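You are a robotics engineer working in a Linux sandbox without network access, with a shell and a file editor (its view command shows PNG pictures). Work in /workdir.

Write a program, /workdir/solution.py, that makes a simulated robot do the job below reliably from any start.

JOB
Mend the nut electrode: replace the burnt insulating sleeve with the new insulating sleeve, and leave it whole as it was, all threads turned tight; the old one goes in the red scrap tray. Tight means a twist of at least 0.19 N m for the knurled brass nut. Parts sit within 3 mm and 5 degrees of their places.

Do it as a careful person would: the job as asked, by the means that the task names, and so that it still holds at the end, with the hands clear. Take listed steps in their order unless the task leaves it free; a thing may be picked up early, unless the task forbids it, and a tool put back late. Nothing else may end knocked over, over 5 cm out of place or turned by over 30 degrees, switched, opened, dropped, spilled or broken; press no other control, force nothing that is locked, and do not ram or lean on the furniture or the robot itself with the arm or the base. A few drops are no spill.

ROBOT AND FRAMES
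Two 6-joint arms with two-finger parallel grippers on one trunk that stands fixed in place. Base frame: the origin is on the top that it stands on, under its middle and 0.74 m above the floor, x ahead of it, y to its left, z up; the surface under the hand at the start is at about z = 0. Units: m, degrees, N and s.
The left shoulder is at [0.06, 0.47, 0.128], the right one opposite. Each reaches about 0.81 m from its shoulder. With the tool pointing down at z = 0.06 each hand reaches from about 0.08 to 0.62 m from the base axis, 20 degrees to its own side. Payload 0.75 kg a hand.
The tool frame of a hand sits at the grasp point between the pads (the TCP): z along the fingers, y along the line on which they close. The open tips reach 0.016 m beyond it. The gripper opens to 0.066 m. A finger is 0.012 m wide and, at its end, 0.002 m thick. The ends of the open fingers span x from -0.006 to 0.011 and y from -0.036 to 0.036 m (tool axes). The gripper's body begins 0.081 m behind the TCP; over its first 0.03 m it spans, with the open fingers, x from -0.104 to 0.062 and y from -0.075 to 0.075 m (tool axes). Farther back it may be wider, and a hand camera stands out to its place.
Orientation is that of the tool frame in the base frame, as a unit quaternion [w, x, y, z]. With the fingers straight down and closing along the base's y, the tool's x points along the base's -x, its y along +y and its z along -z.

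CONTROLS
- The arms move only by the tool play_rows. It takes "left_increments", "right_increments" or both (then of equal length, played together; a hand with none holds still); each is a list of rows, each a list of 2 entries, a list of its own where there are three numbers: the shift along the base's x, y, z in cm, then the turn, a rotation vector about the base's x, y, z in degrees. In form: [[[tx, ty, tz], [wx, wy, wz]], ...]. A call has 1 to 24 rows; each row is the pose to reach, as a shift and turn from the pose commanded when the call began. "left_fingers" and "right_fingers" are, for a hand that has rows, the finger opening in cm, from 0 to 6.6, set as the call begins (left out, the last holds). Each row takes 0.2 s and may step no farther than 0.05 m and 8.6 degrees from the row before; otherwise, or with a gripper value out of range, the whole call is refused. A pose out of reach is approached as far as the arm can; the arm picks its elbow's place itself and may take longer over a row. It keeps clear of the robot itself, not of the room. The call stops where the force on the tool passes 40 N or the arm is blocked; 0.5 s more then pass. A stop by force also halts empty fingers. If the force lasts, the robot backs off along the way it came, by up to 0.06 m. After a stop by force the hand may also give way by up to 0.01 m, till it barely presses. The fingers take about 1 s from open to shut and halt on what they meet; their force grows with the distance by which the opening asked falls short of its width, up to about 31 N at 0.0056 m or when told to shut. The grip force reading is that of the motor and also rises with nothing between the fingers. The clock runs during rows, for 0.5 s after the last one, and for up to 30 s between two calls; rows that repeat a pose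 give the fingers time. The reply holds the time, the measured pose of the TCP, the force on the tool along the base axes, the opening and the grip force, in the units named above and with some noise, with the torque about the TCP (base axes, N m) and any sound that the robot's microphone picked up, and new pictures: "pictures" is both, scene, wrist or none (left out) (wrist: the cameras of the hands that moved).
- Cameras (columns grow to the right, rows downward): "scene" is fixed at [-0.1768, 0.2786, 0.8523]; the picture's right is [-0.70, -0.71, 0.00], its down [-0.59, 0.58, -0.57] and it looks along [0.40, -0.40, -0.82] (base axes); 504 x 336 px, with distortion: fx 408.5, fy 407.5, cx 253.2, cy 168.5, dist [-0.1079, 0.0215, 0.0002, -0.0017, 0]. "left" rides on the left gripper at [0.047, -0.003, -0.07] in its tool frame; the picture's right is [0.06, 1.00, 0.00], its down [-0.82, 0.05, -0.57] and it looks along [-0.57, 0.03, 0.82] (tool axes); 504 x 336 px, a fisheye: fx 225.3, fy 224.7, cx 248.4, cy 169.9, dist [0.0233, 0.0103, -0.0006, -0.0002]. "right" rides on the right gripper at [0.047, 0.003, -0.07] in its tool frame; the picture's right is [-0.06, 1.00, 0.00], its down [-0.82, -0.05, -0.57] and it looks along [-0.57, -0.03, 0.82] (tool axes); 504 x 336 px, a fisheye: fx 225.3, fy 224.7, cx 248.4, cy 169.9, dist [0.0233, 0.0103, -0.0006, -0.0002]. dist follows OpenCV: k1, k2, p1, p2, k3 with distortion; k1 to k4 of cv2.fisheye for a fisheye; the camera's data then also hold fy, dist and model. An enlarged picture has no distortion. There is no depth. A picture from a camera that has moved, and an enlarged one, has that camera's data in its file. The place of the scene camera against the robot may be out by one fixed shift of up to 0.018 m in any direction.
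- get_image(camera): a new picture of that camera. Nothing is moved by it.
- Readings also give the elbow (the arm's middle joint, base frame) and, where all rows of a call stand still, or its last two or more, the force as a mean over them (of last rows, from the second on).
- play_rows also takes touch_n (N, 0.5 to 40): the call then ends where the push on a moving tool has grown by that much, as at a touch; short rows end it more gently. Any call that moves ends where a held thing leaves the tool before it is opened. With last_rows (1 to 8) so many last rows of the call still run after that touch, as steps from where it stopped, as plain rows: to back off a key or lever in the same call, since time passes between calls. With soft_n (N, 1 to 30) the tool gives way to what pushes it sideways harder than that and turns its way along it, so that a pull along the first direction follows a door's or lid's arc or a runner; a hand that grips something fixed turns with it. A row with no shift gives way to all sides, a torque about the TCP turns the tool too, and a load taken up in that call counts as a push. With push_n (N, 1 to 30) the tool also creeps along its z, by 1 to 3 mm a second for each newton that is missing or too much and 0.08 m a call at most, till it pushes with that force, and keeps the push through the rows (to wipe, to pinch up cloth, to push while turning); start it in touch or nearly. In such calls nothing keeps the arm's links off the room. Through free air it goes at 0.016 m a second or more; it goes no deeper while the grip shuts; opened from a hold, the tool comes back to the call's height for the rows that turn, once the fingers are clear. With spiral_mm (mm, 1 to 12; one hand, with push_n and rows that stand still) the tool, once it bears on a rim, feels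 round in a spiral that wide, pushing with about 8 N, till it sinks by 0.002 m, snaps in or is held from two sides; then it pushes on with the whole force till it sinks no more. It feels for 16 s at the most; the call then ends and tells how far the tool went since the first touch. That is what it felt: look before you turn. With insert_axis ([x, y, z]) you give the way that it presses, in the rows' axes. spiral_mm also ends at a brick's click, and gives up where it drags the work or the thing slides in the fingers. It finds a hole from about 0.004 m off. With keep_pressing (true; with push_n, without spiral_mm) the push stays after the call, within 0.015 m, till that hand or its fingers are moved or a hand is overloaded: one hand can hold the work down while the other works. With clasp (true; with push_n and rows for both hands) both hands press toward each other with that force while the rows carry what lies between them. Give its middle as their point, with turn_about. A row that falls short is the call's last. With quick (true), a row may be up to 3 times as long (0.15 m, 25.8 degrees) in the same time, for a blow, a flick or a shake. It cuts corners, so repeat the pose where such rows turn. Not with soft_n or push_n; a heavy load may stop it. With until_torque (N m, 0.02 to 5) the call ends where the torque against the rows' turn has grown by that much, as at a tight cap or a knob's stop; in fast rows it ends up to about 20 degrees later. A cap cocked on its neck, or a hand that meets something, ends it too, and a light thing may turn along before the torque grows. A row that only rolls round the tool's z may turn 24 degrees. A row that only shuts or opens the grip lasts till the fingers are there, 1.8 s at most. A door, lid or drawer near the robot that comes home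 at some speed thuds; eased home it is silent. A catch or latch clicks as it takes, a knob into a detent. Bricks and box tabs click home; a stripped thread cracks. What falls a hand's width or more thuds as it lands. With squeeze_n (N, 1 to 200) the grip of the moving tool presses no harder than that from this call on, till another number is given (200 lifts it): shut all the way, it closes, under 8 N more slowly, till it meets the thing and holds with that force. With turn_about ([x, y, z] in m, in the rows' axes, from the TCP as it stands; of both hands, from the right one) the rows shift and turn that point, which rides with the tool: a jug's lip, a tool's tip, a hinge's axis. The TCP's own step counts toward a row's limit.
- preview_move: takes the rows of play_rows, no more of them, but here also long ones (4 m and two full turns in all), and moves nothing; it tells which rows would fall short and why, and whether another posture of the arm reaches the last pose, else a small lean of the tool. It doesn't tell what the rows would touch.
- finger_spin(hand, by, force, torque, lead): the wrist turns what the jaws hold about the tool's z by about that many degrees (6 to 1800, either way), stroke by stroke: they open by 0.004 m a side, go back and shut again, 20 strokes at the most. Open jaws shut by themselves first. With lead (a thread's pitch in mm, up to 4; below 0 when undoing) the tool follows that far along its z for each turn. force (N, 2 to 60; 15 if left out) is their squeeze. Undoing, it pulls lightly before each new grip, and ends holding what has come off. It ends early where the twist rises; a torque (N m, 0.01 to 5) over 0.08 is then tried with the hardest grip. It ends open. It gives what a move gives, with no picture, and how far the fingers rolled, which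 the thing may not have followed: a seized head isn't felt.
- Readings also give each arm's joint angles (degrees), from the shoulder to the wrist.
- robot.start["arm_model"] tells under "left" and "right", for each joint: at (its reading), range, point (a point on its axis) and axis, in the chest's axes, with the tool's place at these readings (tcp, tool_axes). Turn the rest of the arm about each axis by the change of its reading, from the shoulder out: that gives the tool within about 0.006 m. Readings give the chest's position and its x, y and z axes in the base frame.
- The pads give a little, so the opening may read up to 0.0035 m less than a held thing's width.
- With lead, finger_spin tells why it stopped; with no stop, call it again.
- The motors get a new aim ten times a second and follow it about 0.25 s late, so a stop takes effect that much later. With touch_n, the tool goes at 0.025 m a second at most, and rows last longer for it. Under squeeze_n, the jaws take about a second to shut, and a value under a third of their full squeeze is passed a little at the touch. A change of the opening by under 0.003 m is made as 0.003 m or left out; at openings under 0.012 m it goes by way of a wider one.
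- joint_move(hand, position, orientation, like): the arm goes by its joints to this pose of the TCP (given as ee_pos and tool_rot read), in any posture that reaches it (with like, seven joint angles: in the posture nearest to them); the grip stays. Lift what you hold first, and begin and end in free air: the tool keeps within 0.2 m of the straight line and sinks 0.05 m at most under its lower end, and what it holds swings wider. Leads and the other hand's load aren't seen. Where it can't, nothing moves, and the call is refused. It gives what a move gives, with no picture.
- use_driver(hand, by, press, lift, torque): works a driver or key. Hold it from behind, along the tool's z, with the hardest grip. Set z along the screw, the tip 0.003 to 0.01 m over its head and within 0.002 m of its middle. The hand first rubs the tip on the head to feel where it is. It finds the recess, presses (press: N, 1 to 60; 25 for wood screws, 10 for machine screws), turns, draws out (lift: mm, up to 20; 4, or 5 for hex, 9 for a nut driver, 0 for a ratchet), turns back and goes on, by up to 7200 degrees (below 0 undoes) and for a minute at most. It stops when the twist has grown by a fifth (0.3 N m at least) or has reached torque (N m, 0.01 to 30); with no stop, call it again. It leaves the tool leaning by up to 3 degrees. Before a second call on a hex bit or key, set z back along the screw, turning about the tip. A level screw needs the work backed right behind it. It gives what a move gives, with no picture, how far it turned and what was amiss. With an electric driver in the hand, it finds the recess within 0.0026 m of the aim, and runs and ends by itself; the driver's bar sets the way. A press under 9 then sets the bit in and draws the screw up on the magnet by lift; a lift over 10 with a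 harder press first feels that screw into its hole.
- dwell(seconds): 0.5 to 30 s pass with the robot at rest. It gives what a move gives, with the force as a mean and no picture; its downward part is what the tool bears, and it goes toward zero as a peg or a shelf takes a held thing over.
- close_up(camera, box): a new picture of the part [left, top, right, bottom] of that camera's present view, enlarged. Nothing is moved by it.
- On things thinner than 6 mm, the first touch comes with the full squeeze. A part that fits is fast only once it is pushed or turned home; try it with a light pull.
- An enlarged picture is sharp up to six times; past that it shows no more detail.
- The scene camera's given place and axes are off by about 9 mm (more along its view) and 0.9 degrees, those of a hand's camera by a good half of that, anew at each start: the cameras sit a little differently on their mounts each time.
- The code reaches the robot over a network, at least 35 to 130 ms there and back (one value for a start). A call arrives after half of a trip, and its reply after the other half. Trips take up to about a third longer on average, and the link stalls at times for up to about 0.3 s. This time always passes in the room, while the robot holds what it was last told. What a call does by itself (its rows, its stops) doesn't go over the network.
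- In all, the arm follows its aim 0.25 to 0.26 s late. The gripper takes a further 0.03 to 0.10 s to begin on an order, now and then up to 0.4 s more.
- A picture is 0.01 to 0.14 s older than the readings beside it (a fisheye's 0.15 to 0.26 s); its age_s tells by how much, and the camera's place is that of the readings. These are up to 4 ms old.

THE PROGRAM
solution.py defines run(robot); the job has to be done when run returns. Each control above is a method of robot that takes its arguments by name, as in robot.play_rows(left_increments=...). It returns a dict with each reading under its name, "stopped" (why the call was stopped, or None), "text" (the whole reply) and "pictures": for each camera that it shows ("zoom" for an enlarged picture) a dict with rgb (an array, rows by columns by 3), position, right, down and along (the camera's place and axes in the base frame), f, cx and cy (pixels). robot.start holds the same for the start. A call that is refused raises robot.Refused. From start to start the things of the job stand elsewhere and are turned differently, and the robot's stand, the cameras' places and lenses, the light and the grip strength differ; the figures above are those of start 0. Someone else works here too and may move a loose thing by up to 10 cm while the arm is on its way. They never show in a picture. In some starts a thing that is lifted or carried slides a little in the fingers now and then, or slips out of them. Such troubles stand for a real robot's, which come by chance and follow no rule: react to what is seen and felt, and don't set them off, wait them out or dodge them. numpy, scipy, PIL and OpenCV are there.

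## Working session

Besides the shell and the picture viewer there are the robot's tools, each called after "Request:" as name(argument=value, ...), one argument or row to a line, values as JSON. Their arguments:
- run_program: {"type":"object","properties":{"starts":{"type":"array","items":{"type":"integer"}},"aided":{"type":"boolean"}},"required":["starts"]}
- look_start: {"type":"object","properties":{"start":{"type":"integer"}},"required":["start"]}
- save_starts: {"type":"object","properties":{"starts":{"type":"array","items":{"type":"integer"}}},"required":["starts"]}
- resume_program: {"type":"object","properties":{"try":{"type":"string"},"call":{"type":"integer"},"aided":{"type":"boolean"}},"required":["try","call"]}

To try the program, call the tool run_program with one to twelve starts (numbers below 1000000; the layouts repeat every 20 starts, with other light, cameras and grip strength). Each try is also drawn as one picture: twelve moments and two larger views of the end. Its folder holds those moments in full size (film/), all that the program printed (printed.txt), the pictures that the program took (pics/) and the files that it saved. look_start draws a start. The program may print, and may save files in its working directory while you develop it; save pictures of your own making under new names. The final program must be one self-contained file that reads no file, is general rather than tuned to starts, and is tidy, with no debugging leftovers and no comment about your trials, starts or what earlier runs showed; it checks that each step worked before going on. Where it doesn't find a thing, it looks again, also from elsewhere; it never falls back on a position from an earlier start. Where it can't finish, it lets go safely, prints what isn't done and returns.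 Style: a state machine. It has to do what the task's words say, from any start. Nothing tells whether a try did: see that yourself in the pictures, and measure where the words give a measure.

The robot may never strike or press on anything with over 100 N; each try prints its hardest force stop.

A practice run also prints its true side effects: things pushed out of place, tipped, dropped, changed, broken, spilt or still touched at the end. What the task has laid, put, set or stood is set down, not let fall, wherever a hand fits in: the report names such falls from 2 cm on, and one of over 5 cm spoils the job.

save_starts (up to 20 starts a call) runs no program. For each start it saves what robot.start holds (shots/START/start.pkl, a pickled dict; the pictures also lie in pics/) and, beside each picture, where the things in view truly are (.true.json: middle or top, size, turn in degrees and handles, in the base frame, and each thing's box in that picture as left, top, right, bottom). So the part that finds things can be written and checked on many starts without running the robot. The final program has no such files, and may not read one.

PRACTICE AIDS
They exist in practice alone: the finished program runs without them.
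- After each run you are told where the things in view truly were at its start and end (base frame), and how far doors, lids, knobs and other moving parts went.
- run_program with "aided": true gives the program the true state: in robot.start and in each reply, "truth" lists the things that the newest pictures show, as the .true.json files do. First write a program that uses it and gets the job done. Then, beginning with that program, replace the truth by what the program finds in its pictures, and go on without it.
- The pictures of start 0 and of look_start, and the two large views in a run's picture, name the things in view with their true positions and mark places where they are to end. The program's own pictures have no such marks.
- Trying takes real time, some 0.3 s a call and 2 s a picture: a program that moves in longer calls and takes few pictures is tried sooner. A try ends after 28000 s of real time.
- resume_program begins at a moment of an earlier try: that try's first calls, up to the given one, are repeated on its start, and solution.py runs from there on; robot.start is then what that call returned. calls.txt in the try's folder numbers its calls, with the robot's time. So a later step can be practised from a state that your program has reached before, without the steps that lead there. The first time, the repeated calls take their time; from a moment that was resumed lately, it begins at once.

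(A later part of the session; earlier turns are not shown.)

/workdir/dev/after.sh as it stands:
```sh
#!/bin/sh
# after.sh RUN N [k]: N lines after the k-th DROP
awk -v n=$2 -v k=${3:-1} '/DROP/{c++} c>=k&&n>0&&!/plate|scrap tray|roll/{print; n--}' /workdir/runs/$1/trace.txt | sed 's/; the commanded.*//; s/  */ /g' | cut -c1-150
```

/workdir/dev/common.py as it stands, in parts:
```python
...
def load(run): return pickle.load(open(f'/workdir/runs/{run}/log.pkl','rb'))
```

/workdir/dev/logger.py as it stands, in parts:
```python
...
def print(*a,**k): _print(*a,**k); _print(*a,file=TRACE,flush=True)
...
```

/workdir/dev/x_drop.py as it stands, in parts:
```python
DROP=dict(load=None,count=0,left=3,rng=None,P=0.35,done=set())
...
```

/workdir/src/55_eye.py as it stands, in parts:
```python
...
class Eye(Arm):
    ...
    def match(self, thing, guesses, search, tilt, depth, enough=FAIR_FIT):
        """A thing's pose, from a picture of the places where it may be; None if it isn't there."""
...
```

```bash
cd /workdir && echo "## 163"; dev/after.sh 025_start163 16; echo "## 164"; dev/after.sh 025_start164 26; echo "## 165"; dev/after.sh 025_start165 22;  echo "## 161"; dev/after.sh 025_start161 14; echo "## 162"; dev/after.sh 025_start162 12 2
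```

```text
## 163
 324 DROP new sleeve from [263. 53. 91.] E [246. 21. 0.]
fit: dropped new sleeve
 326 == recover new sleeve t=428
 331 == search new sleeve t=435
 334 NOT see new sleeve 0.53 n4 [-2.28 5.21 -2.8 ] lean 0.1 at [244.25 26.62 47.2 ] T [0.346, 0.05] z-0.001 tilt 131 yaw 2.0
 335 NOT see new sleeve 0.56 n64 [-0.53 -1.64 -7.61] lean 8.1 at [246.01 19.77 42.39] T [0.346, 0.05] z-0.001 tilt 131 yaw 2.0
 339 see new sleeve 0.61 n25 [ 1.95 -1.19 1.05] lean 84.7 at [327.27 54.06 10.12] T [0.346, 0.05] z-0.001 tilt 131 yaw 2.0
 339 found new sleeve [327.27 54.06 10.12] was False T [0.346, 0.05] z-0.001 tilt 131 yaw 2.0
 339 == pick_up new sleeve t=448
 339 heading 167 twist -138 tilt 0 gap 35 room gap -25 at [353. 48. 24.]
 344 NOT see new sleeve 0.22 [ -9.81 -17.49 1.73] lean 86.8 at [317.46 36.57 11.85] T [0.346, 0.05] z-0.001 tilt 131 yaw 2.0
pick_up: the new sleeve isn't where it should be
 344 == recover new sleeve t=458
 347 == search new sleeve t=462
 350 NOT see new sleeve 0.46 n4 [-4.34 4.66 -3.12] lean 4.0 at [242.15 26.08 46.88] T [0.346, 0.05] z-0.001 tilt 131 yaw 2.0
 351 see new sleeve 0.65 n64 [ 0.53 -6.98 -0.74] lean 17.9 at [247.01 14.45 49.26] T [0.346, 0.05] z-0.001 tilt 131 yaw 2.0
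## 164
 201 DROP copper head from [249. -29. 121.] E [249. -30. 0.]
lift_clear: dropped copper head
 203 == recover copper head t=270
 208 == search copper head t=276
 211 see copper head 0.79 n8 [ 0.98 2.77 -1.42] lean 2.0 at [249.52 -26.96 68.58] T [0.251, -0.029] z0.07 tilt 0 yaw -88.0
 211 == take_off guide pin t=279
 214 heading -114 twist -45 tilt 4 gap 1 room gap 79 at [247. -32. 120.]
 217 see guide pin 0.95 [0.21 0.9 0.31] lean 0.2 at [250.44 -28.83 68.31] T [0.25, -0.029] z0.068 tilt 0 yaw -94.0
 225 glide True 8 miss [-0.92 0.75 -1.48] push -0.3
take_off: the fingers shut to 26 mm, not on the guide pin
 226 == recover guide pin t=302
 229 == take_off guide pin t=306
 229 heading -69 twist 0 tilt 4 gap 1 room gap 85 at [251. -32. 120.]
 232 see guide pin 0.95 [0.26 0.87 0.19] lean 0.3 at [250.34 -28.73 68.19] T [0.25, -0.029] z0.068 tilt 0 yaw -95.0
 243 glide True 11 miss [-0.54 -0.07 0.26] push 2.5
take_off: the fingers shut to 26 mm, not on the guide pin
 244 == recover guide pin t=320
 247 == take_off guide pin t=324
 247 heading -69 twist 0 tilt 4 gap 1 room gap 85 at [251. -32. 120.]
 250 see guide pin 0.87 [0.25 0.1 0.1 ] lean 0.3 at [250.3 -29.45 68.1 ] T [0.25, -0.029] z0.068 tilt 0 yaw -95.0
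 257 glide True 7 miss [0.21 0.79 0.42] push 1.5
take_off: the fingers shut to 12 mm, not on the guide pin
 258 == recover guide pin t=334
 261 == take_off guide pin t=337
 261 heading -69 twist 0 tilt 4 gap 1 room gap 85 at [251. -32. 120.]
 264 see guide pin 0.94 [0.53 0.79 0.34] lean 0.2 at [250.56 -28.72 68.34] T [0.25, -0.029] z0.068 tilt 0 yaw -96.0
## 165
 400 DROP copper head from [202. 194. 36.] E [247. 19. 0.]
fit: dropped copper head
 402 == recover copper head t=484
 407 == search copper head t=490
 410 NOT see copper head 0.23 n8 [-5.82 0.7 -3.69] lean 1.9 at [240.84 19.89 66.31] T [0.208, 0.195] z0.0 tilt 0 yaw -44.0
 411 see copper head 0.59 n128 [-2.98 6.7 -1.71] lean 5.8 at [243.68 25.89 76.29] T [0.208, 0.195] z0.0 tilt 0 yaw -44.0
 411 == pick_up copper head t=492
 411 heading -68 twist 0 tilt 0 gap 18 room gap 49 at [244. 25. 109.]
 415 NOT see copper head 0.35 [-3.07 2.57 0.3 ] lean 6.1 at [240.61 28.46 76.59] T [0.208, 0.195] z0.0 tilt 0 yaw -44.0
pick_up: the copper head isn't where it should be
 415 == recover copper head t=509
 418 == search copper head t=513
 421 NOT see copper head 0.26 n8 [-5.72 0.42 -4.95] lean 1.7 at [240.87 19.67 65.05] T [0.208, 0.195] z0.0 tilt 0 yaw -44.0
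 422 see copper head 0.61 n128 [-3.28 6.04 3.56] lean 4.9 at [243.31 25.29 73.56] T [0.208, 0.195] z0.0 tilt 0 yaw -44.0
 422 == pick_up copper head t=514
 422 heading -68 twist 0 tilt 0 gap 17 room gap 48 at [244. 24. 106.]
 426 NOT see copper head 0.33 [-1.44 2.46 -3.83] lean 4.6 at [241.87 27.75 69.73] T [0.208, 0.195] z0.0 tilt 0 yaw -44.0
pick_up: the copper head isn't where it should be
 426 == recover copper head t=530
 429 == search copper head t=534
 432 NOT see copper head 0.53 n8 [-1.97 5.42 2.1 ] lean 3.8 at [244.65 24.65 72.1 ] T [0.208, 0.195] z0.0 tilt 0 yaw -44.0
 433 NOT see copper head 0.53 n128 [-3.12 1.5 -0.59] lean 8.9 at [243.51 20.72 69.41] T [0.208, 0.195] z0.0 tilt 0 yaw -44.0
## 161
 70 DROP spatter ring from [312. -75. 142.] E [288. -30. 0.]
 70 ! ['heard: thud']
park: dropped spatter ring
 72 == recover spatter ring t=116
 77 == search spatter ring t=123
 80 NOT see spatter ring 0.32 n7 [-6.5 1.62 -4.19] lean 5.1 at [281.85 -28.91 75.81] T [0.268, -0.124] z-0.004 tilt 114 yaw 115.0
 81 NOT see spatter ring 0.38 n112 [-6.1 -0.34 -5.68] lean 6.8 at [282.26 -30.86 74.32] T [0.268, -0.124] z-0.004 tilt 114 yaw 115.0
 85 NOT see spatter ring 0.11 n1 [-2.53 -0.35 -1.46] lean 0.1 at [ 258.77 -118.42 -1.46] T [0.268, -0.124] z-0.004 tilt 114 yaw 115.0
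 88 NOT see spatter ring 0.13 n1 [-0.35 5.28 0.52] lean 0.1 at [ 261.54 -113.98 0.52] T [0.268, -0.124] z-0.004 tilt 114 yaw 115.0
 91 NOT see spatter ring 0.15 n1 [-2.63 -0.82 1.27] lean 0.0 at [ 249.17 -115.61 1.27] T [0.268, -0.124] z-0.004 tilt 114 yaw 115.0
 94 NOT see spatter ring 0.12 n1 [-5.66 -1.94 -1.81] lean 0.1 at [ 244.93 -114.54 -1.81] T [0.268, -0.124] z-0.004 tilt 114 yaw 115.0
 97 NOT see spatter ring 0.10 n1 [9.12 1.75 1.24] lean 0.1 at [ 279.31 -113.07 1.24] T [0.268, -0.124] z-0.004 tilt 114 yaw 115.0
 100 NOT see pin holder 0.13 n1 [ 5.9 -5.34 0.01] lean 0.0 at [295.96 -13.56 12.01] T [0.32, 0.11] z0.0 tilt 0 yaw -90.0
 101 NOT see spatter ring 0.11 n1 [5.95 5.89 2.17] lean 0.0 at [ 264.92 -120.32 2.17] T [0.268, -0.124] z-0.004 tilt 114 yaw 115.0
## 162
 283 DROP guide pin from [251. 30. 108.] E [246. 18. 0.]
holster: dropped guide pin
 285 == recover guide pin t=366
 290 == search guide pin t=372
 293 NOT see guide pin 0.39 n4 [-1.74 4.04 0.41] lean 3.8 at [244.73 22.06 68.41] T [0.302, 0.165] z-0.002 tilt 90 yaw -24.0
 294 see guide pin 0.59 n64 [ 2.1 0.73 -4.08] lean 14.6 at [248.57 18.75 63.92] T [0.302, 0.165] z-0.002 tilt 90 yaw -24.0
 294 == take_off burnt sleeve t=375
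 297 heading 114 twist 45 tilt 0 gap 6 room gap 100 at [245. 21. 91.]
 301 see burnt sleeve 0.71 [0.2 0.08 0.03] lean 0.5 at [246.93 18.32 50.03] T [0.25, 0.021] z0.05 tilt 0 yaw -90.0
 307 glide True 6 miss [-0.06 -0.86 -0.21] push 1.5
 308 shut burnt sleeve 16.6 hold [ 2.49 0. 40.98] askew 0 j [ 68. 37. 61. 2. 82. -47.]
 308 == lift_clear burnt sleeve t=402
```

```bash
cd /workdir && for r in 160 161 162 163 164 165 166 167 168 169 170 171; do python3 - $r <<'E'
import sys,pickle,re
r=sys.argv[1]; L=pickle.load(open(f'runs/025_start{r}/log.pkl','rb'))
TRUE={'burnt sleeve':'burnt insulating sleeve','new sleeve':'new insulating sleeve','guide pin':'black guide pin','copper head':'copper head','brass nut':'knurled brass nut','spatter ring':'white spatter ring'}
for l in open(f'runs/025_start{r}/trace.txt'):
    m=re.match(r' *(\d+) DROP (\w+ \w+) from (.*)',l)
    if m:
        i=int(m[1]); T=[t for n,k,x,p in L[i+6:i+14] for t in x.get('truth',[]) if t['name']==TRUE[m[2]]]
        print(r,m[2],re.sub(' +',' ',m[3]),'->',T and (T[-1]['centre'],'tilt',T[-1]['tilt']))
E
done
```

```text
160 copper head [253. 19. 121.] E [252. 19. 0.] -> ([0.25, 0.02, 0.087], 'tilt', 0)
160 guide pin [275. 169. 70.] E [252. 19. 0.] -> ([0.274, 0.17, 0.049], 'tilt', 0)
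161 spatter ring [312. -75. 142.] E [288. -30. 0.] -> ([0.268, -0.124, 0.026], 'tilt', 114)
162 spatter ring [247. 17. 147.] E [247. 18. 0.] -> ([0.25, 0.019, 0.087], 'tilt', 0)
162 guide pin [251. 30. 108.] E [246. 18. 0.] -> ([0.302, 0.165, 0.009], 'tilt', 90)
163 new sleeve [263. 53. 91.] E [246. 21. 0.] -> ([0.346, 0.05, 0.019], 'tilt', 131)
164 copper head [249. -29. 121.] E [249. -30. 0.] -> ([0.251, -0.029, 0.087], 'tilt', 0)
164 guide pin [270. 112. 71.] E [250. -29. 0.] -> ([0.27, 0.11, 0.032], 'tilt', 0)
165 copper head [202. 194. 36.] E [247. 19. 0.] -> ([0.208, 0.195, 0.017], 'tilt', 0)
166 guide pin [267. 71. 99.] E [249. 18. 0.] -> ([0.307, 0.064, 0.013], 'tilt', 114)
167 spatter ring [168. 94. 159.] E [192. 17. 0.] -> ([0.174, 0.097, 0.014], 'tilt', 18)
167 burnt sleeve [ 194. -235. 113.] E [191. 17. 0.] -> ([0.245, -0.119, 0.009], 'tilt', 90)
168 spatter ring [252. 21. 108.] E [252. 20. 0.] -> ([0.251, 0.02, 0.087], 'tilt', 0)
168 copper head [140. -15. 71.] E [252. 20. 0.] -> ([0.138, -0.016, 0.017], 'tilt', 0)
168 new sleeve [249. 73. 90.] E [251. 20. 0.] -> ([0.246, 0.071, 0.031], 'tilt', 0)
170 brass nut [306. 12. 107.] E [306. 12. 0.] -> ([0.3, 0.02, 0.076], 'tilt', 0)
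170 copper head [270. 189. 99.] E [306. 13. 0.] -> ([0.261, 0.196, 0.017], 'tilt', 0)
170 guide pin [332. 92. 99.] E [306. 13. 0.] -> ([0.323, 0.1, 0.028], 'tilt', 0)
171 spatter ring [297. 19. 108.] E [296. 20. 0.] -> ([0.3, 0.019, 0.087], 'tilt', 0)
171 brass nut [296. 20. 107.] E [297. 20. 0.] -> ([0.3, 0.02, 0.076], 'tilt', 0)
171 copper head [298. 58. 141.] E [297. 20. 0.] -> ([0.295, 0.071, 0.029], 'tilt', 0)
```

```bash
cd /workdir && wc -l src/*.py && cat mk.sh && cat src/00_head.py src/10_shapes.py src/15_models.py
```

```text
  106 src/00_head.py
  117 src/10_shapes.py
   80 src/15_models.py
  179 src/20_vision.py
   91 src/25_scan.py
   64 src/30_chain.py
  267 src/40_arm.py
  124 src/50_bench.py
  205 src/55_eye.py
  230 src/60_hand.py
  372 src/70_job.py
 1835 total
#!/bin/sh
cd /workdir; cat src/*.py "$@" dev/logger.py > solution.py; python3 -m py_compile solution.py; date
"""Mend the nut electrode: take it apart, swap the burnt sleeve for the new one, and rebuild it.

Things are found by colour and measured by fitting their shapes to enlarged hand-camera pictures.
The electrode's base plate serves to calibrate each arm. A state machine picks the next step
from what is known to be where, and every step is checked by sight or by feel.
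"""

from collections import Counter

import cv2
import numpy as np
from scipy.spatial import ConvexHull
from scipy.spatial.transform import Rotation

MM = 0.001
DEG = np.pi / 180
UP = np.array([0.0, 0.0, 1.0])


# ---------------------------------------------------------------- rigid motions

def frame(place=(0, 0, 0), axes=None):
    pose = np.eye(4)
    pose[:3, 3] = place
    if axes is not None:
        pose[:3, :3] = axes
    return pose


def turn(vector):
    return Rotation.from_rotvec(vector).as_matrix()


def turn_vector(axes):
    return Rotation.from_matrix(axes).as_rotvec()


def inverse(pose):
    return frame(-pose[:3, :3].T @ pose[:3, 3], pose[:3, :3].T)


def carry(pose, points):
    return np.asarray(points, float) @ pose[:3, :3].T + pose[:3, 3]


def shifted(pose, shift):
    return frame(pose[:3, 3] + shift, pose[:3, :3])


def nudged(pose, step):
    """The pose after a shift and a turn about its own origin, both in the outer axes."""
    return frame(pose[:3, 3] + step[:3], turn(step[3:]) @ pose[:3, :3])


def swung(pose, pivot, vector):
    """The pose after a turn about a point."""
    return frame(pivot, turn(vector)) @ shifted(pose, -pivot)


def step_between(start, end):
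    return np.r_[end[:3, 3] - start[:3, 3], turn_vector(end[:3, :3] @ start[:3, :3].T)]


def unit(vectors):
    return vectors / (np.linalg.norm(vectors, axis=-1, keepdims=True) + 1e-12)


def swing(a, b):
    """The smallest rotation that takes direction a to direction b."""
    axis = np.cross(a, b)
    return turn(unit(axis) * np.arctan2(np.linalg.norm(axis), np.dot(a, b)))


def lean(pose):
    return np.arccos(np.clip(pose[2, 2], -1, 1))


def upright(pose):
    return lean(pose) < 7 * DEG


def straightened(pose, height):
    """A pose that is nearly upright, set straight at that height; any other as it is."""
    return frame(np.r_[pose[:2, 3], height]) if upright(pose) else pose


def bearing(direction):
    return np.arctan2(direction[1], direction[0])


def level(angle):
    """The level direction with this heading."""
    return np.array([np.cos(angle), np.sin(angle), 0.0])


def flat_distance(a, b):
    return np.linalg.norm((np.asarray(a) - b)[..., :2], axis=-1)


def circle(radius, count=12):
    angles = np.arange(count) * 2 * np.pi / count
    return radius * np.c_[np.cos(angles), np.sin(angles), np.zeros(count)]


def drum(radius, bottom, top):
    return np.vstack([circle(radius) + UP * z for z in (bottom, top)])

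# ---------------------------------------------------------------- solid shapes

class Lathe:
    """A solid of revolution. Its profile runs anticlockwise through (radius, height) in mm;
    a third entry of 0 marks a corner that shows no edge."""

    def __init__(self, profile, at=(0, 0)):
        self.a = np.array([p[:2] for p in profile], float) * MM
        self.b = np.roll(self.a, -1, axis=0)
        self.crisp = [p[0] > 0 and (len(p) < 3 or bool(p[2])) for p in profile]
        self.normal = unit((self.b - self.a)[:, ::-1] * [1, -1])
        self.at = np.array([at[0], at[1], 0.0]) * MM

    def outline(self, eye, spacing):
        """Points on its edges and silhouette, their tangents, and the way out of the solid."""
        eye = eye - self.at
        pieces = []
        for i, (a, b) in enumerate(zip(self.a, self.b)):
            if self.crisp[i]:
                count = max(16, int(2 * np.pi * a[0] / spacing))
                angle = np.arange(count) * 2 * np.pi / count
                radial = np.c_[np.cos(angle), np.sin(angle), np.zeros(count)]
                out = unit(self.normal[i] + self.normal[i - 1])
                pieces.append((radial * a[0] + UP * a[1], np.cross(UP, radial),
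                               radial * out[0] + UP * out[1]))
            nr, nz = self.normal[i]
            count = int(np.linalg.norm(b - a) / spacing)
            if nr > 0.3 and count:
                cosine = (nr * a[0] + nz * (a[1] - eye[2])) / (nr * np.hypot(*eye[:2]) + 1e-12)
                for side in (1, -1) if abs(cosine) < 1 else ():
                    angle = np.arctan2(eye[1], eye[0]) + side * np.arccos(cosine)
                    basis = np.array([[np.cos(angle), np.sin(angle), 0], UP])
                    along = (np.arange(count)[:, None] + 0.5) / count
                    pieces.append(((a + along * (b - a)) @ basis,
                                   np.tile(unit(b - a) @ basis, (count, 1)),
                                   np.tile(self.normal[i] @ basis, (count, 1))))
        points, tangents, outward = (np.vstack(p) for p in zip(*pieces))
        return points + self.at, tangents, outward

    def hides(self, eye, points):
        eye = eye - self.at
        ray = points - self.at - eye
        hidden = np.zeros(len(points), bool)
        flat2 = ray[:, 0] ** 2 + ray[:, 1] ** 2
        flat1 = ray[:, :2] @ eye[:2]
        flat0 = eye[:2] @ eye[:2]
        with np.errstate(all="ignore"):
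            for (r0, z0), (r1, z1) in zip(self.a, self.b):
                if abs(z1 - z0) < 1e-5:
                    t = (z0 - eye[2]) / ray[:, 2]
                    radius = np.sqrt(flat2 * t * t + 2 * flat1 * t + flat0)
                    hidden |= (t > 0) & (t < 1) & (radius >= min(r0, r1)) & (radius <= max(r0, r1))
                elif max(r0, r1) > 0:
                    slope = (r1 - r0) / (z1 - z0)
                    base, rate = r0 + slope * (eye[2] - z0), slope * ray[:, 2]
                    qa, qb, qc = flat2 - rate ** 2, flat1 - base * rate, flat0 - base ** 2
                    root = np.sqrt(qb * qb - qa * qc)
                    for t in ((-qb - root) / qa, (-qb + root) / qa):
                        z = eye[2] + t * ray[:, 2]
                        hidden |= (t > 0) & (t < 1) & (z >= min(z0, z1)) & (z <= max(z0, z1))
        return hidden


class Block:
    """A convex solid, given by its corners in mm and by the index pairs of the edges it shows.
    With a rounding it is that much bigger, and only its silhouette counts."""

    def __init__(self, corners, edges=(), rounding=0.0):
        self.corners = np.array(corners, float) * MM
        self.faces = ConvexHull(self.corners).equations
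        self.edges = edges
        self.rounding = rounding * MM

    def outline(self, eye, spacing):
        pieces = [(np.zeros((0, 3)),) * 3]
        for i, j in self.edges:
            a, b = self.corners[i], self.corners[j]
            touching = self.faces[np.abs(self.faces @ np.r_[(a + b) / 2, 1]) < 1e-6]
            out = unit(touching[:, :3].sum(0))
            if self.rounding:
                facing = touching @ np.r_[eye, 1] > 0
                if facing.all() or not facing.any():
                    continue
                grazed = unit(np.cross(b - a, eye - a))
                out = grazed * np.sign(grazed @ out)
            count = max(2, int(np.linalg.norm(b - a) / spacing))
            along = 0.05 + 0.9 * (np.arange(count)[:, None] + 0.5) / count
            pieces.append((a + along * (b - a) + out * self.rounding,
                           np.tile(unit(b - a), (count, 1)), np.tile(out, (count, 1))))
        return tuple(np.vstack(p) for p in zip(*pieces))

    def hides(self, eye, points):
        start = self.faces @ np.r_[eye, 1]
        rate = (points - eye) @ self.faces[:, :3].T
        with np.errstate(all="ignore"):
            t = -start / rate
        enter = np.where(rate < 0, t, 0).max(1)
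        leave = np.where(rate >= 0, t, 1).min(1)
        return np.maximum(enter, 0) < np.minimum(leave, 1)


def prism(polygon, bottom, top, levels=(0, 1), rounding=0.0):
    n = len(polygon)
    corners = [(x, y, z) for z in (bottom, top) for x, y in polygon]
    edges = [(k * n + i, k * n + (i + 1) % n) for k in levels for i in range(n)]
    return Block(corners, edges, rounding)


def hexagon(radius, start, at=(0, 0)):
    angles = (start + 60 * np.arange(6)) * DEG
    return np.c_[np.cos(angles), np.sin(angles)] * radius + at


def rectangle(x, y):
    return [(x, y), (-x, y), (-x, -y), (x, -y)]


# ---------------------------------------------------------------- the things of the job (mm)

def base_shapes():
    shapes = [prism(rectangle(42.4, 57.5), 2.5, 10.3, rounding=2.5),
              prism(hexagon(25.9, 0), 12, 25.4, levels=(1,)),
              Lathe([(0, 25.4), (19.9, 25.4, 0), (19.9, 50.1), (16.7, 50.1, 0), (16.7, 69), (15.7, 70, 0),
                     (10.6, 70, 0), (9.8, 69.2), (9.8, 50, 0), (0, 50)])]
    for at in rectangle(34, 49):
        shapes += [Lathe([(0, 12), (4.73, 12, 0), (4.73, 14.9), (4, 15.4, 0), (0, 15.4)], at),
                   prism(hexagon(2.26, 0, at), 14.4, 15.42, levels=(1,))]
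    return shapes


def finger_shapes(opening):
    corners = np.array([(8.7, 0, 16.4), (-1.2, 0, 16.4), (8.7, 1.5, 16.4), (15.3, 20.7, -22),
                        (-15.3, 3.9, -22), (15.3, 3.9, -22), (-1.2, 1.5, 16.4), (-15.3, 19, -22)])
    corners[:, 1] += opening / MM / 2
    return [Block(corners * [1, side, 1], [(0, 1), (0, 2), (2, 3), (1, 4)]) for side in (1, -1)]


def hand_points(opening):
    """Points on the fingers, the camera, the gripper's body and the wrist (tool frame)."""
    half = opening / MM / 2
    fingers = [(x, side * (half + y), z) for side in (1, -1) for z, width, y in
               ((16, 8, 2), (-3, 12, 12), (-22, 15, 21), (-50, 20, 32)) for x in (-width, width)]
    camera = [(x, y, -60) for x in (40, 65) for y in (-22, 0, 22)]
    body = [(x, y, -81) for x in np.linspace(-104, 62, 8) for y in np.linspace(-75, 75, 7)]
    return np.vstack([fingers, camera, body, drum(60, -140, -200)]) * MM


BASE = base_shapes()
BODY_TOP = 70 * MM
PLATE = np.array([45, 60, 12]) * MM
TRAY_INSIDE = np.array([57, 57, 4]) * MM
HOLDER_FLOOR = 4 * MM
THREAD_PITCH = 1.5 * MM
THREAD_LENGTH = 6 * MM

RING = [(14.1, 1.2, 0), (14.8, 0), (25.2, 0, 0), (26.15, 1), (26.15, 12.1), (25.2, 13.1, 0),
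        (15.1, 13.1), (14.1, 12.1, 0)]
NUT = [(16.9, 1.6), (18.2, 0, 0), (21.2, 0, 0), (22.25, 1), (22.3, 18.6, 0), (21.55, 20), (14.95, 20.1),
       (14.2, 19.2, 0), (14.2, 13.5, 0), (16.9, 13.5, 0)]
HEAD = [(9.9, 0), (16.35, 1), (16.35, 3.25), (13.6, 3.25, 0), (13.6, 33.2), (12.75, 34.1), (5.8, 34.1),
        (5.5, 33.3, 0), (5.5, 25, 0), (9.9, 25, 0)]
PIN = [(0, 0), (5, 0, 0), (6.05, 1.1), (6.05, 19.8, 0), (9, 19.8), (9, 25.35), (4.5, 25.35, 0),
       (4.5, 49.7, 0), (2, 55.9), (0, 55.9)]
NEW_SLEEVE = [(6.4, 0, 0), (9.07, 0.5), (9.07, 37), (7.2, 37.8), (6.4, 37.3, 0)]
OLD_SLEEVE = [(6.4, 0, 0), (9, 0.5), (9, 37.2), (8.2, 38, 0), (7.1, 38, 0), (6.35, 37.3)]
HOLDER = [(0, 0), (22, 0), (22, 4), (16, 4), (16, 20.6), (6.7, 20.6), (6.7, 4, 0), (0, 4)]
TRAY = [(0, 0), (72, 0), (72, 30), (70, 30), (70, 4), (0, 4)]


class Thing:
    """A loose, roughly round thing, and the leans (degrees) at which it can come to rest.
    A part of the electrode also has (in mm) the height of its seat, the height above its foot
    at which it is pinched, its width there, and the depth of any knurl."""

    def __init__(self, name, colour, profile, leans=(0,), seat=0, pinch=0, width=0, knurl=0):
        self.name, self.colour, self.leans = name, colour, leans
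        self.shapes = [Lathe(profile)]
        self.radius, self.height = self.shapes[0].a.max(0)
        self.seat, self.pinch, self.width, self.knurl = np.array([seat, pinch, width, knurl]) * MM
        self.middle = UP * self.height / 2
        self.pose = None

    def outline(self, margin=0.0):
        return drum(self.radius + margin, 0, self.height)

    def span(self, pose):
        """The heights of its lowest and highest points."""
        heights = carry(pose, self.outline())[:, 2]
        return heights.min(), heights.max()

    def rests(self, leans):
        """The poses in which it can rest at these leans, with its middle over the origin."""
        for angle in leans:
            for yaw in range(0, 360, 15) if angle == 90 else [0]:
                pose = frame(axes=turn(UP * yaw * DEG) @ turn([0, angle * DEG, 0]))
                yield shifted(pose, -np.r_[carry(pose, self.middle)[:2], self.span(pose)[0]])
```

```bash
cd /workdir && cat src/20_vision.py src/25_scan.py
```

```text
# ---------------------------------------------------------------- pictures and model fitting

class View:
    """A picture with its lens model and the camera's pose as the robot reads it."""

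    def __init__(self, picture):
        self.rgb = np.asarray(picture["rgb"])
        self.size = np.array(self.rgb.shape[1::-1])
        self.f = np.array([picture["f"], picture.get("fy", picture["f"])], float)
        self.centre = np.array([picture["cx"], picture["cy"]], float)
        self.model = picture.get("model")
        self.dist = np.array(picture.get("dist", ()), float)
        u, _, v = np.linalg.svd(np.array([picture[k] for k in ("right", "down", "along")]).T)
        self.pose = frame(picture["position"], u @ v)
        smooth = cv2.GaussianBlur(self.rgb.astype(np.float32), (0, 0), 0.7)
        red, green, blue = np.log(smooth + 25).transpose(2, 0, 1)
        self.tones = np.dstack([(red + green + blue) / 3, red - blue, 2 * green - red - blue])

    def project(self, points):
        points = np.atleast_2d(points)
        if self.model == "fisheye":
            radius = np.hypot(points[:, 0], points[:, 1]) + 1e-12
            angle = np.arctan2(radius, points[:, 2])
            bent = angle * np.polyval(np.r_[self.dist[::-1], 1], angle ** 2)
            flat = points[:, :2] * (bent / radius)[:, None]
        else:
            flat = points[:, :2] / np.maximum(points[:, 2:], 1e-4)
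            if self.model == "radial":
                square = (flat ** 2).sum(1, keepdims=True)
                flat = flat * (1 + self.dist[0] * square + self.dist[1] * square ** 2)
        return flat * self.f + self.centre

    def rays(self, pixels):
        flat = (np.atleast_2d(pixels) - self.centre) / self.f
        bent = np.linalg.norm(flat, axis=1, keepdims=True) + 1e-12
        factors = {"fisheye": self.dist, "radial": self.dist[:2]}.get(self.model, np.zeros(1))
        plain = bent
        for _ in range(8):
            plain = bent / np.polyval(np.r_[factors[::-1], 1], plain ** 2)
        angle = plain if self.model == "fisheye" else np.arctan(plain)
        return np.c_[flat / bent * np.sin(angle), np.cos(angle)]

    def inside(self, pixels, margin=0):
        return ((pixels >= margin) & (pixels <= self.size - 1 - margin)).all(-1)

    def sample(self, image, pixels):
        pixels = pixels.astype(np.float32)
        return cv2.remap(image, pixels[..., 0], pixels[..., 1], cv2.INTER_LINEAR,
                         borderMode=cv2.BORDER_REPLICATE)


def hidden_by(solids, points):
    """Which points (camera frame) lie behind any of the (shapes, pose) solids."""
    hidden = np.zeros(len(points), bool)
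    for shapes, pose in solids:
        back = inverse(pose)
        local = carry(back, points)
        for shape in shapes:
            hidden |= shape.hides(back[:3, 3], local)
    return hidden


def visible_edges(view, shapes, pose, others, gap=5):
    """The model's visible edge points in the camera frame, with their pixels and normals."""
    spacing = max(gap * np.linalg.norm(pose[:3, 3]) / view.f[0], 0.5 * MM)
    eye = inverse(pose)[:3, 3]
    points, tangents, outward = (np.vstack(p) for p in zip(*(s.outline(eye, spacing) for s in shapes)))
    probes = carry(pose, points + outward * 0.1 * MM)
    points, tangents = carry(pose, points), tangents @ pose[:3, :3].T
    pixels = view.project(points)
    seen = view.inside(pixels, 4) & (points[:, 2] > 0.01)
    seen[seen] = ~hidden_by([(shapes, pose)] + list(others), probes[seen])
    along = unit(view.project(points + tangents * 0.01 * MM) - pixels)
    return points[seen], pixels[seen], along[seen, ::-1] * [1, -1], seen


def slopes_across(view, pixels, normals, reach):
    """Steps along the points' normals, the picture's slope at each, and where that slope peaks."""
    steps = np.arange(-reach - 0.5, reach + 0.6, 0.5)
    lines = pixels[:, None] + steps[None, :, None] * normals[:, None]
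    side = (normals[:, ::-1] * [1, -1])[:, None]
    tones = sum(view.sample(view.tones, lines + k * side) for k in (-1.5, 0, 1.5)) / 3
    slope = np.linalg.norm(tones[:, 2:] - tones[:, :-2], axis=2)
    peak = (slope[:, 1:-1] >= slope[:, :-2]) & (slope[:, 1:-1] > slope[:, 2:])
    return steps[1:-1], slope, np.pad(peak, ((0, 0), (1, 1)))


def edge_offsets(view, pixels, normals, reach):
    """For each point, the offset along its normal of the likeliest edge, and that edge's strength."""
    steps, slope, peak = slopes_across(view, pixels, normals, reach + 1)
    rows = np.arange(len(pixels))
    best = np.maximum((peak * np.sqrt(slope) * np.exp(-(steps / reach) ** 2)).argmax(1), 1)
    before, middle, after = (slope[rows, best + k] for k in (-1, 0, 1))
    shift = 0.25 * (after - before) / (2 * middle - before - after + 1e-9)
    return steps[best] + np.clip(shift, -0.25, 0.25), middle * peak[rows, best]


def edge_share(view, pixels, normals, slack):
    """The share of the points that lie on an edge which stands out from the grain beside it."""
    steps, slope, peak = slopes_across(view, pixels, normals, 9.5)
    found = (slope * peak)[:, np.abs(steps) <= slack].max(1) > 2 * np.median(slope, axis=1)
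    return found.sum() / max(len(found), 60)


def best_shift(view, pixels, normals, reach):
    """The shift in pixels that lays the model's edges best on the picture's, and how well."""
    shrink = max(1.0, reach / 14)
    tones = cv2.GaussianBlur(view.tones, (0, 0), 0.7 * shrink)
    across, down = (cv2.Sobel(tones, cv2.CV_32F, *d, scale=shrink / 8) for d in ((1, 0), (0, 1)))
    xx, xy, yy = (across ** 2).sum(2), (across * down).sum(2), (down ** 2).sum(2)
    field = np.dstack([xx - yy, 2 * xy]) / (xx + yy + 0.02 ** 2)[..., None]
    steps = np.arange(-reach, reach + 0.1, shrink)
    shifts = np.dstack(np.meshgrid(steps, steps)).reshape(-1, 2)
    places = pixels[:, None] + shifts[None]
    doubled = np.c_[normals[:, 0] ** 2 - normals[:, 1] ** 2, 2 * normals[:, 0] * normals[:, 1]]
    scores = ((view.sample(field, places) * doubled[:, None]).sum(2) * view.inside(places)).mean(0)
    return shifts[scores.argmax()], scores.max()


def spread(shift, tilt, axes=np.eye(3)):
    """The information matrix of a pose known to these shifts and turns along the given axes."""
    scaled = np.kron(np.eye(2), axes) / np.r_[np.ones(3) * shift, np.ones(3) * tilt]
    return scaled @ scaled.T


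def pixel_jacobian(view, points, normals, origin):
    here = view.project(points)
    rate = np.stack([((view.project(points + 1e-6 * e) - here) * normals).sum(1) / 1e-6
                     for e in np.eye(3)], axis=1)
    return np.c_[rate, np.cross(points - origin, rate)]


class Fit:
    """A fitted pose, the share of the model's edges that were found, and what they tell of it."""

    def __init__(self, pose, support=0.0, information=np.zeros((6, 6))):
        self.pose, self.support, self.information = pose, support, information


def best_of(fits):
    return max(fits, key=lambda fit: fit.support)


def fit_model(view, shapes, guess, trust, others=(), search=0.0, start=None, riders=(), knurl=0.0):
    """Fit a model's edges to a picture. Poses are in the camera frame, and trust is the information
    matrix of the guess. The others may hide the model, and so may the riders, which sit on it."""

    def edges(pose):
        return visible_edges(view, shapes, pose, list(others) + [(s, pose @ at) for s, at in riders])

    pose = guess if start is None else start
    scale = view.f[0] / np.linalg.norm(pose[:3, 3])
    if search * scale > 3:
        points, pixels, normals, _ = edges(pose)
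        if len(points) < 15:
            return Fit(guess)
        shift, _ = best_shift(view, pixels, normals, search * scale)
        middle = points.mean(0)
        ray = view.rays(view.project(middle) + shift)[0]
        pose = shifted(pose, ray * np.linalg.norm(middle) - middle)
    slack = max(1.2, knurl * scale)
    for reach in np.maximum([10, 7, 5, 4, 3, 2.5, 2, 2], 1.67 * slack):
        points, pixels, normals, _ = edges(pose)
        if len(points) < 15:
            return Fit(guess)
        offsets, strength = edge_offsets(view, pixels, normals, reach)
        jacobian = pixel_jacobian(view, points, normals, pose[:3, 3])
        clear = strength ** 2 / (strength ** 2 + 0.04 ** 2) / (0.5 * reach) ** 2
        pull = trust @ step_between(pose, guess)
        step = np.zeros(6)
        for _ in range(4):
            weights = clear / (1 + ((offsets - jacobian @ step) / (0.35 * reach)) ** 2) ** 2
            information = jacobian.T * weights @ jacobian
            step = np.linalg.solve(information + trust, jacobian.T * weights @ offsets + pull)
        pose = nudged(pose, step)
    pixels = pixels + normals * (jacobian @ step)[:, None]
    return Fit(pose, edge_share(view, pixels, normals, slack), information)



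# ---------------------------------------------------------------- colours

COLOURS = {
    "table": lambda light, warm, green: (np.hypot(warm, green) < 0.045) & (light > -1.1),
    "blue": lambda light, warm, green: (warm < -0.4) & (light > -1.4),
    "grey": lambda light, warm, green: (warm > -0.42) & (warm < -0.16) & (light > -0.8),
    "white": lambda light, warm, green: (warm > -0.3) & (warm < -0.06) & (light > 0),
    "black": lambda light, warm, green: (np.abs(warm) < 0.4) & (light < -0.6),
    "brass": lambda light, warm, green: (warm > 0.35) & (green > 0.45 * warm),
    "orange": lambda light, warm, green: (warm > 0.35) & (green > 0.05 * warm) & (green < 0.45 * warm),
    "copper": lambda light, warm, green: (warm > 0.35) & (green < 0.05 * warm) & (green > -0.5 * warm),
    "red": lambda light, warm, green: (warm > 0.5) & (green < -0.5 * warm),
}


def log_level(value):
    """The logarithm of a pixel value, with the camera's flattening of highlights undone."""
    return np.log(value + 6) + 1.2e-5 * np.maximum(value - 170, 0) ** 2


def square(size):
    return np.ones((size, size), np.uint8)


def patches(mask, smallest):
    """The connected patches of a mask that have at least so many pixels."""
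    _, labels, stats, _ = cv2.connectedComponentsWithStats(mask)
    return [labels == label for label in np.flatnonzero(stats[1:, cv2.CC_STAT_AREA] >= smallest) + 1]


class Blob:
    """A patch of one colour: its pixels' rays from the camera, and how much bare ground borders it."""

    def __init__(self, eye, rays, pixel_angle, bordered):
        self.eye, self.rays, self.pixel_angle, self.bordered = eye, rays, pixel_angle, bordered

    def points(self, height):
        return self.eye + self.rays * (height - self.eye[2]) / self.rays[:, 2:]

    def area(self, height):
        return ((self.points(height) - self.eye) ** 2).sum() * self.pixel_angle ** 2

    def rectangle(self, height):
        """The middle of the smallest rectangle round it, its sides, and the heading of the longer."""
        middle, sides, angle = cv2.minAreaRect(self.points(height)[:, :2].astype(np.float32))
        return np.r_[middle, 0], np.sort(sides), (angle + 90 * (sides[1] > sides[0])) * DEG

    def middle(self, height):
        return self.rectangle(height)[0]


class Scan:
    """A whole picture from a hand camera, with its colours taken relative to the table's.
    If the table's tint is not known yet, it is taken from the table just before the robot."""

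    def __init__(self, view, camera, tint=None):
        self.view, self.camera = view, camera
        pixels = np.dstack(np.meshgrid(*map(np.arange, view.size)))
        self.rays = (view.rays(pixels.reshape(-1, 2)) @ camera[:3, :3].T).reshape(view.rgb.shape)
        self.downward = self.rays[..., 2] < -0.4
        smooth = cv2.GaussianBlur(view.rgb.astype(np.float32), (0, 0), 0.8)
        red, green, blue = log_level(smooth).transpose(2, 0, 1)
        tints, light = np.dstack([red - blue, green - blue]), (red + green + blue) / 3
        lit = self.downward & (light > log_level(60)) & (red < log_level(250))
        if tint is None:
            ahead = camera[0, 3] - camera[2, 3] * self.rays[..., 0] / np.minimum(self.rays[..., 2], -0.4)
            tint = np.median(tints[lit & (self.rays[..., 2] < -0.85) & (ahead > 0.02) & (ahead < 0.22)], 0)
        self.tint = tint
        plain = lit & (np.linalg.norm(tints - tint, axis=2) < 0.04)
        ceiling = np.where(blue < log_level(230), log_level(255), np.inf)
        warm, green = (channel - np.minimum(blue + t, ceiling) for channel, t in zip((red, green), tint))
        shades = light - np.median(light[plain] if plain.any() else light), warm, 2 * green - warm
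        self.masks = {colour: cv2.morphologyEx((rule(*shades) & self.downward).astype(np.uint8),
                                               cv2.MORPH_OPEN, square(3))
                      for colour, rule in COLOURS.items()}
        self.masks["table"] = sum(patches(self.masks["table"], 1500), np.zeros(view.rgb.shape[:2], np.uint8))

    def blobs(self, colour):
        ground = (self.masks["table"] | self.masks["blue"] | self.masks["red"]) > 0
        for patch in patches(cv2.morphologyEx(self.masks[colour], cv2.MORPH_CLOSE, square(5)), 20):
            near, far = (cv2.dilate(patch.astype(np.uint8), square(size)) for size in (9, 17))
            bordered = ground[far > near].sum() / max((far > near).sum(), 1)
            yield Blob(self.camera[:3, 3], self.rays[patch], 1 / self.view.f[0], bordered)

    def shows(self, colour, points):
        """Which of these places have that colour."""
        pixels = self.view.project(carry(inverse(self.camera), points))
        column, row = np.clip(pixels.round(), 0, self.view.size - 1).astype(int).T
        return (self.masks[colour][row, column] > 0) & self.view.inside(pixels)
```

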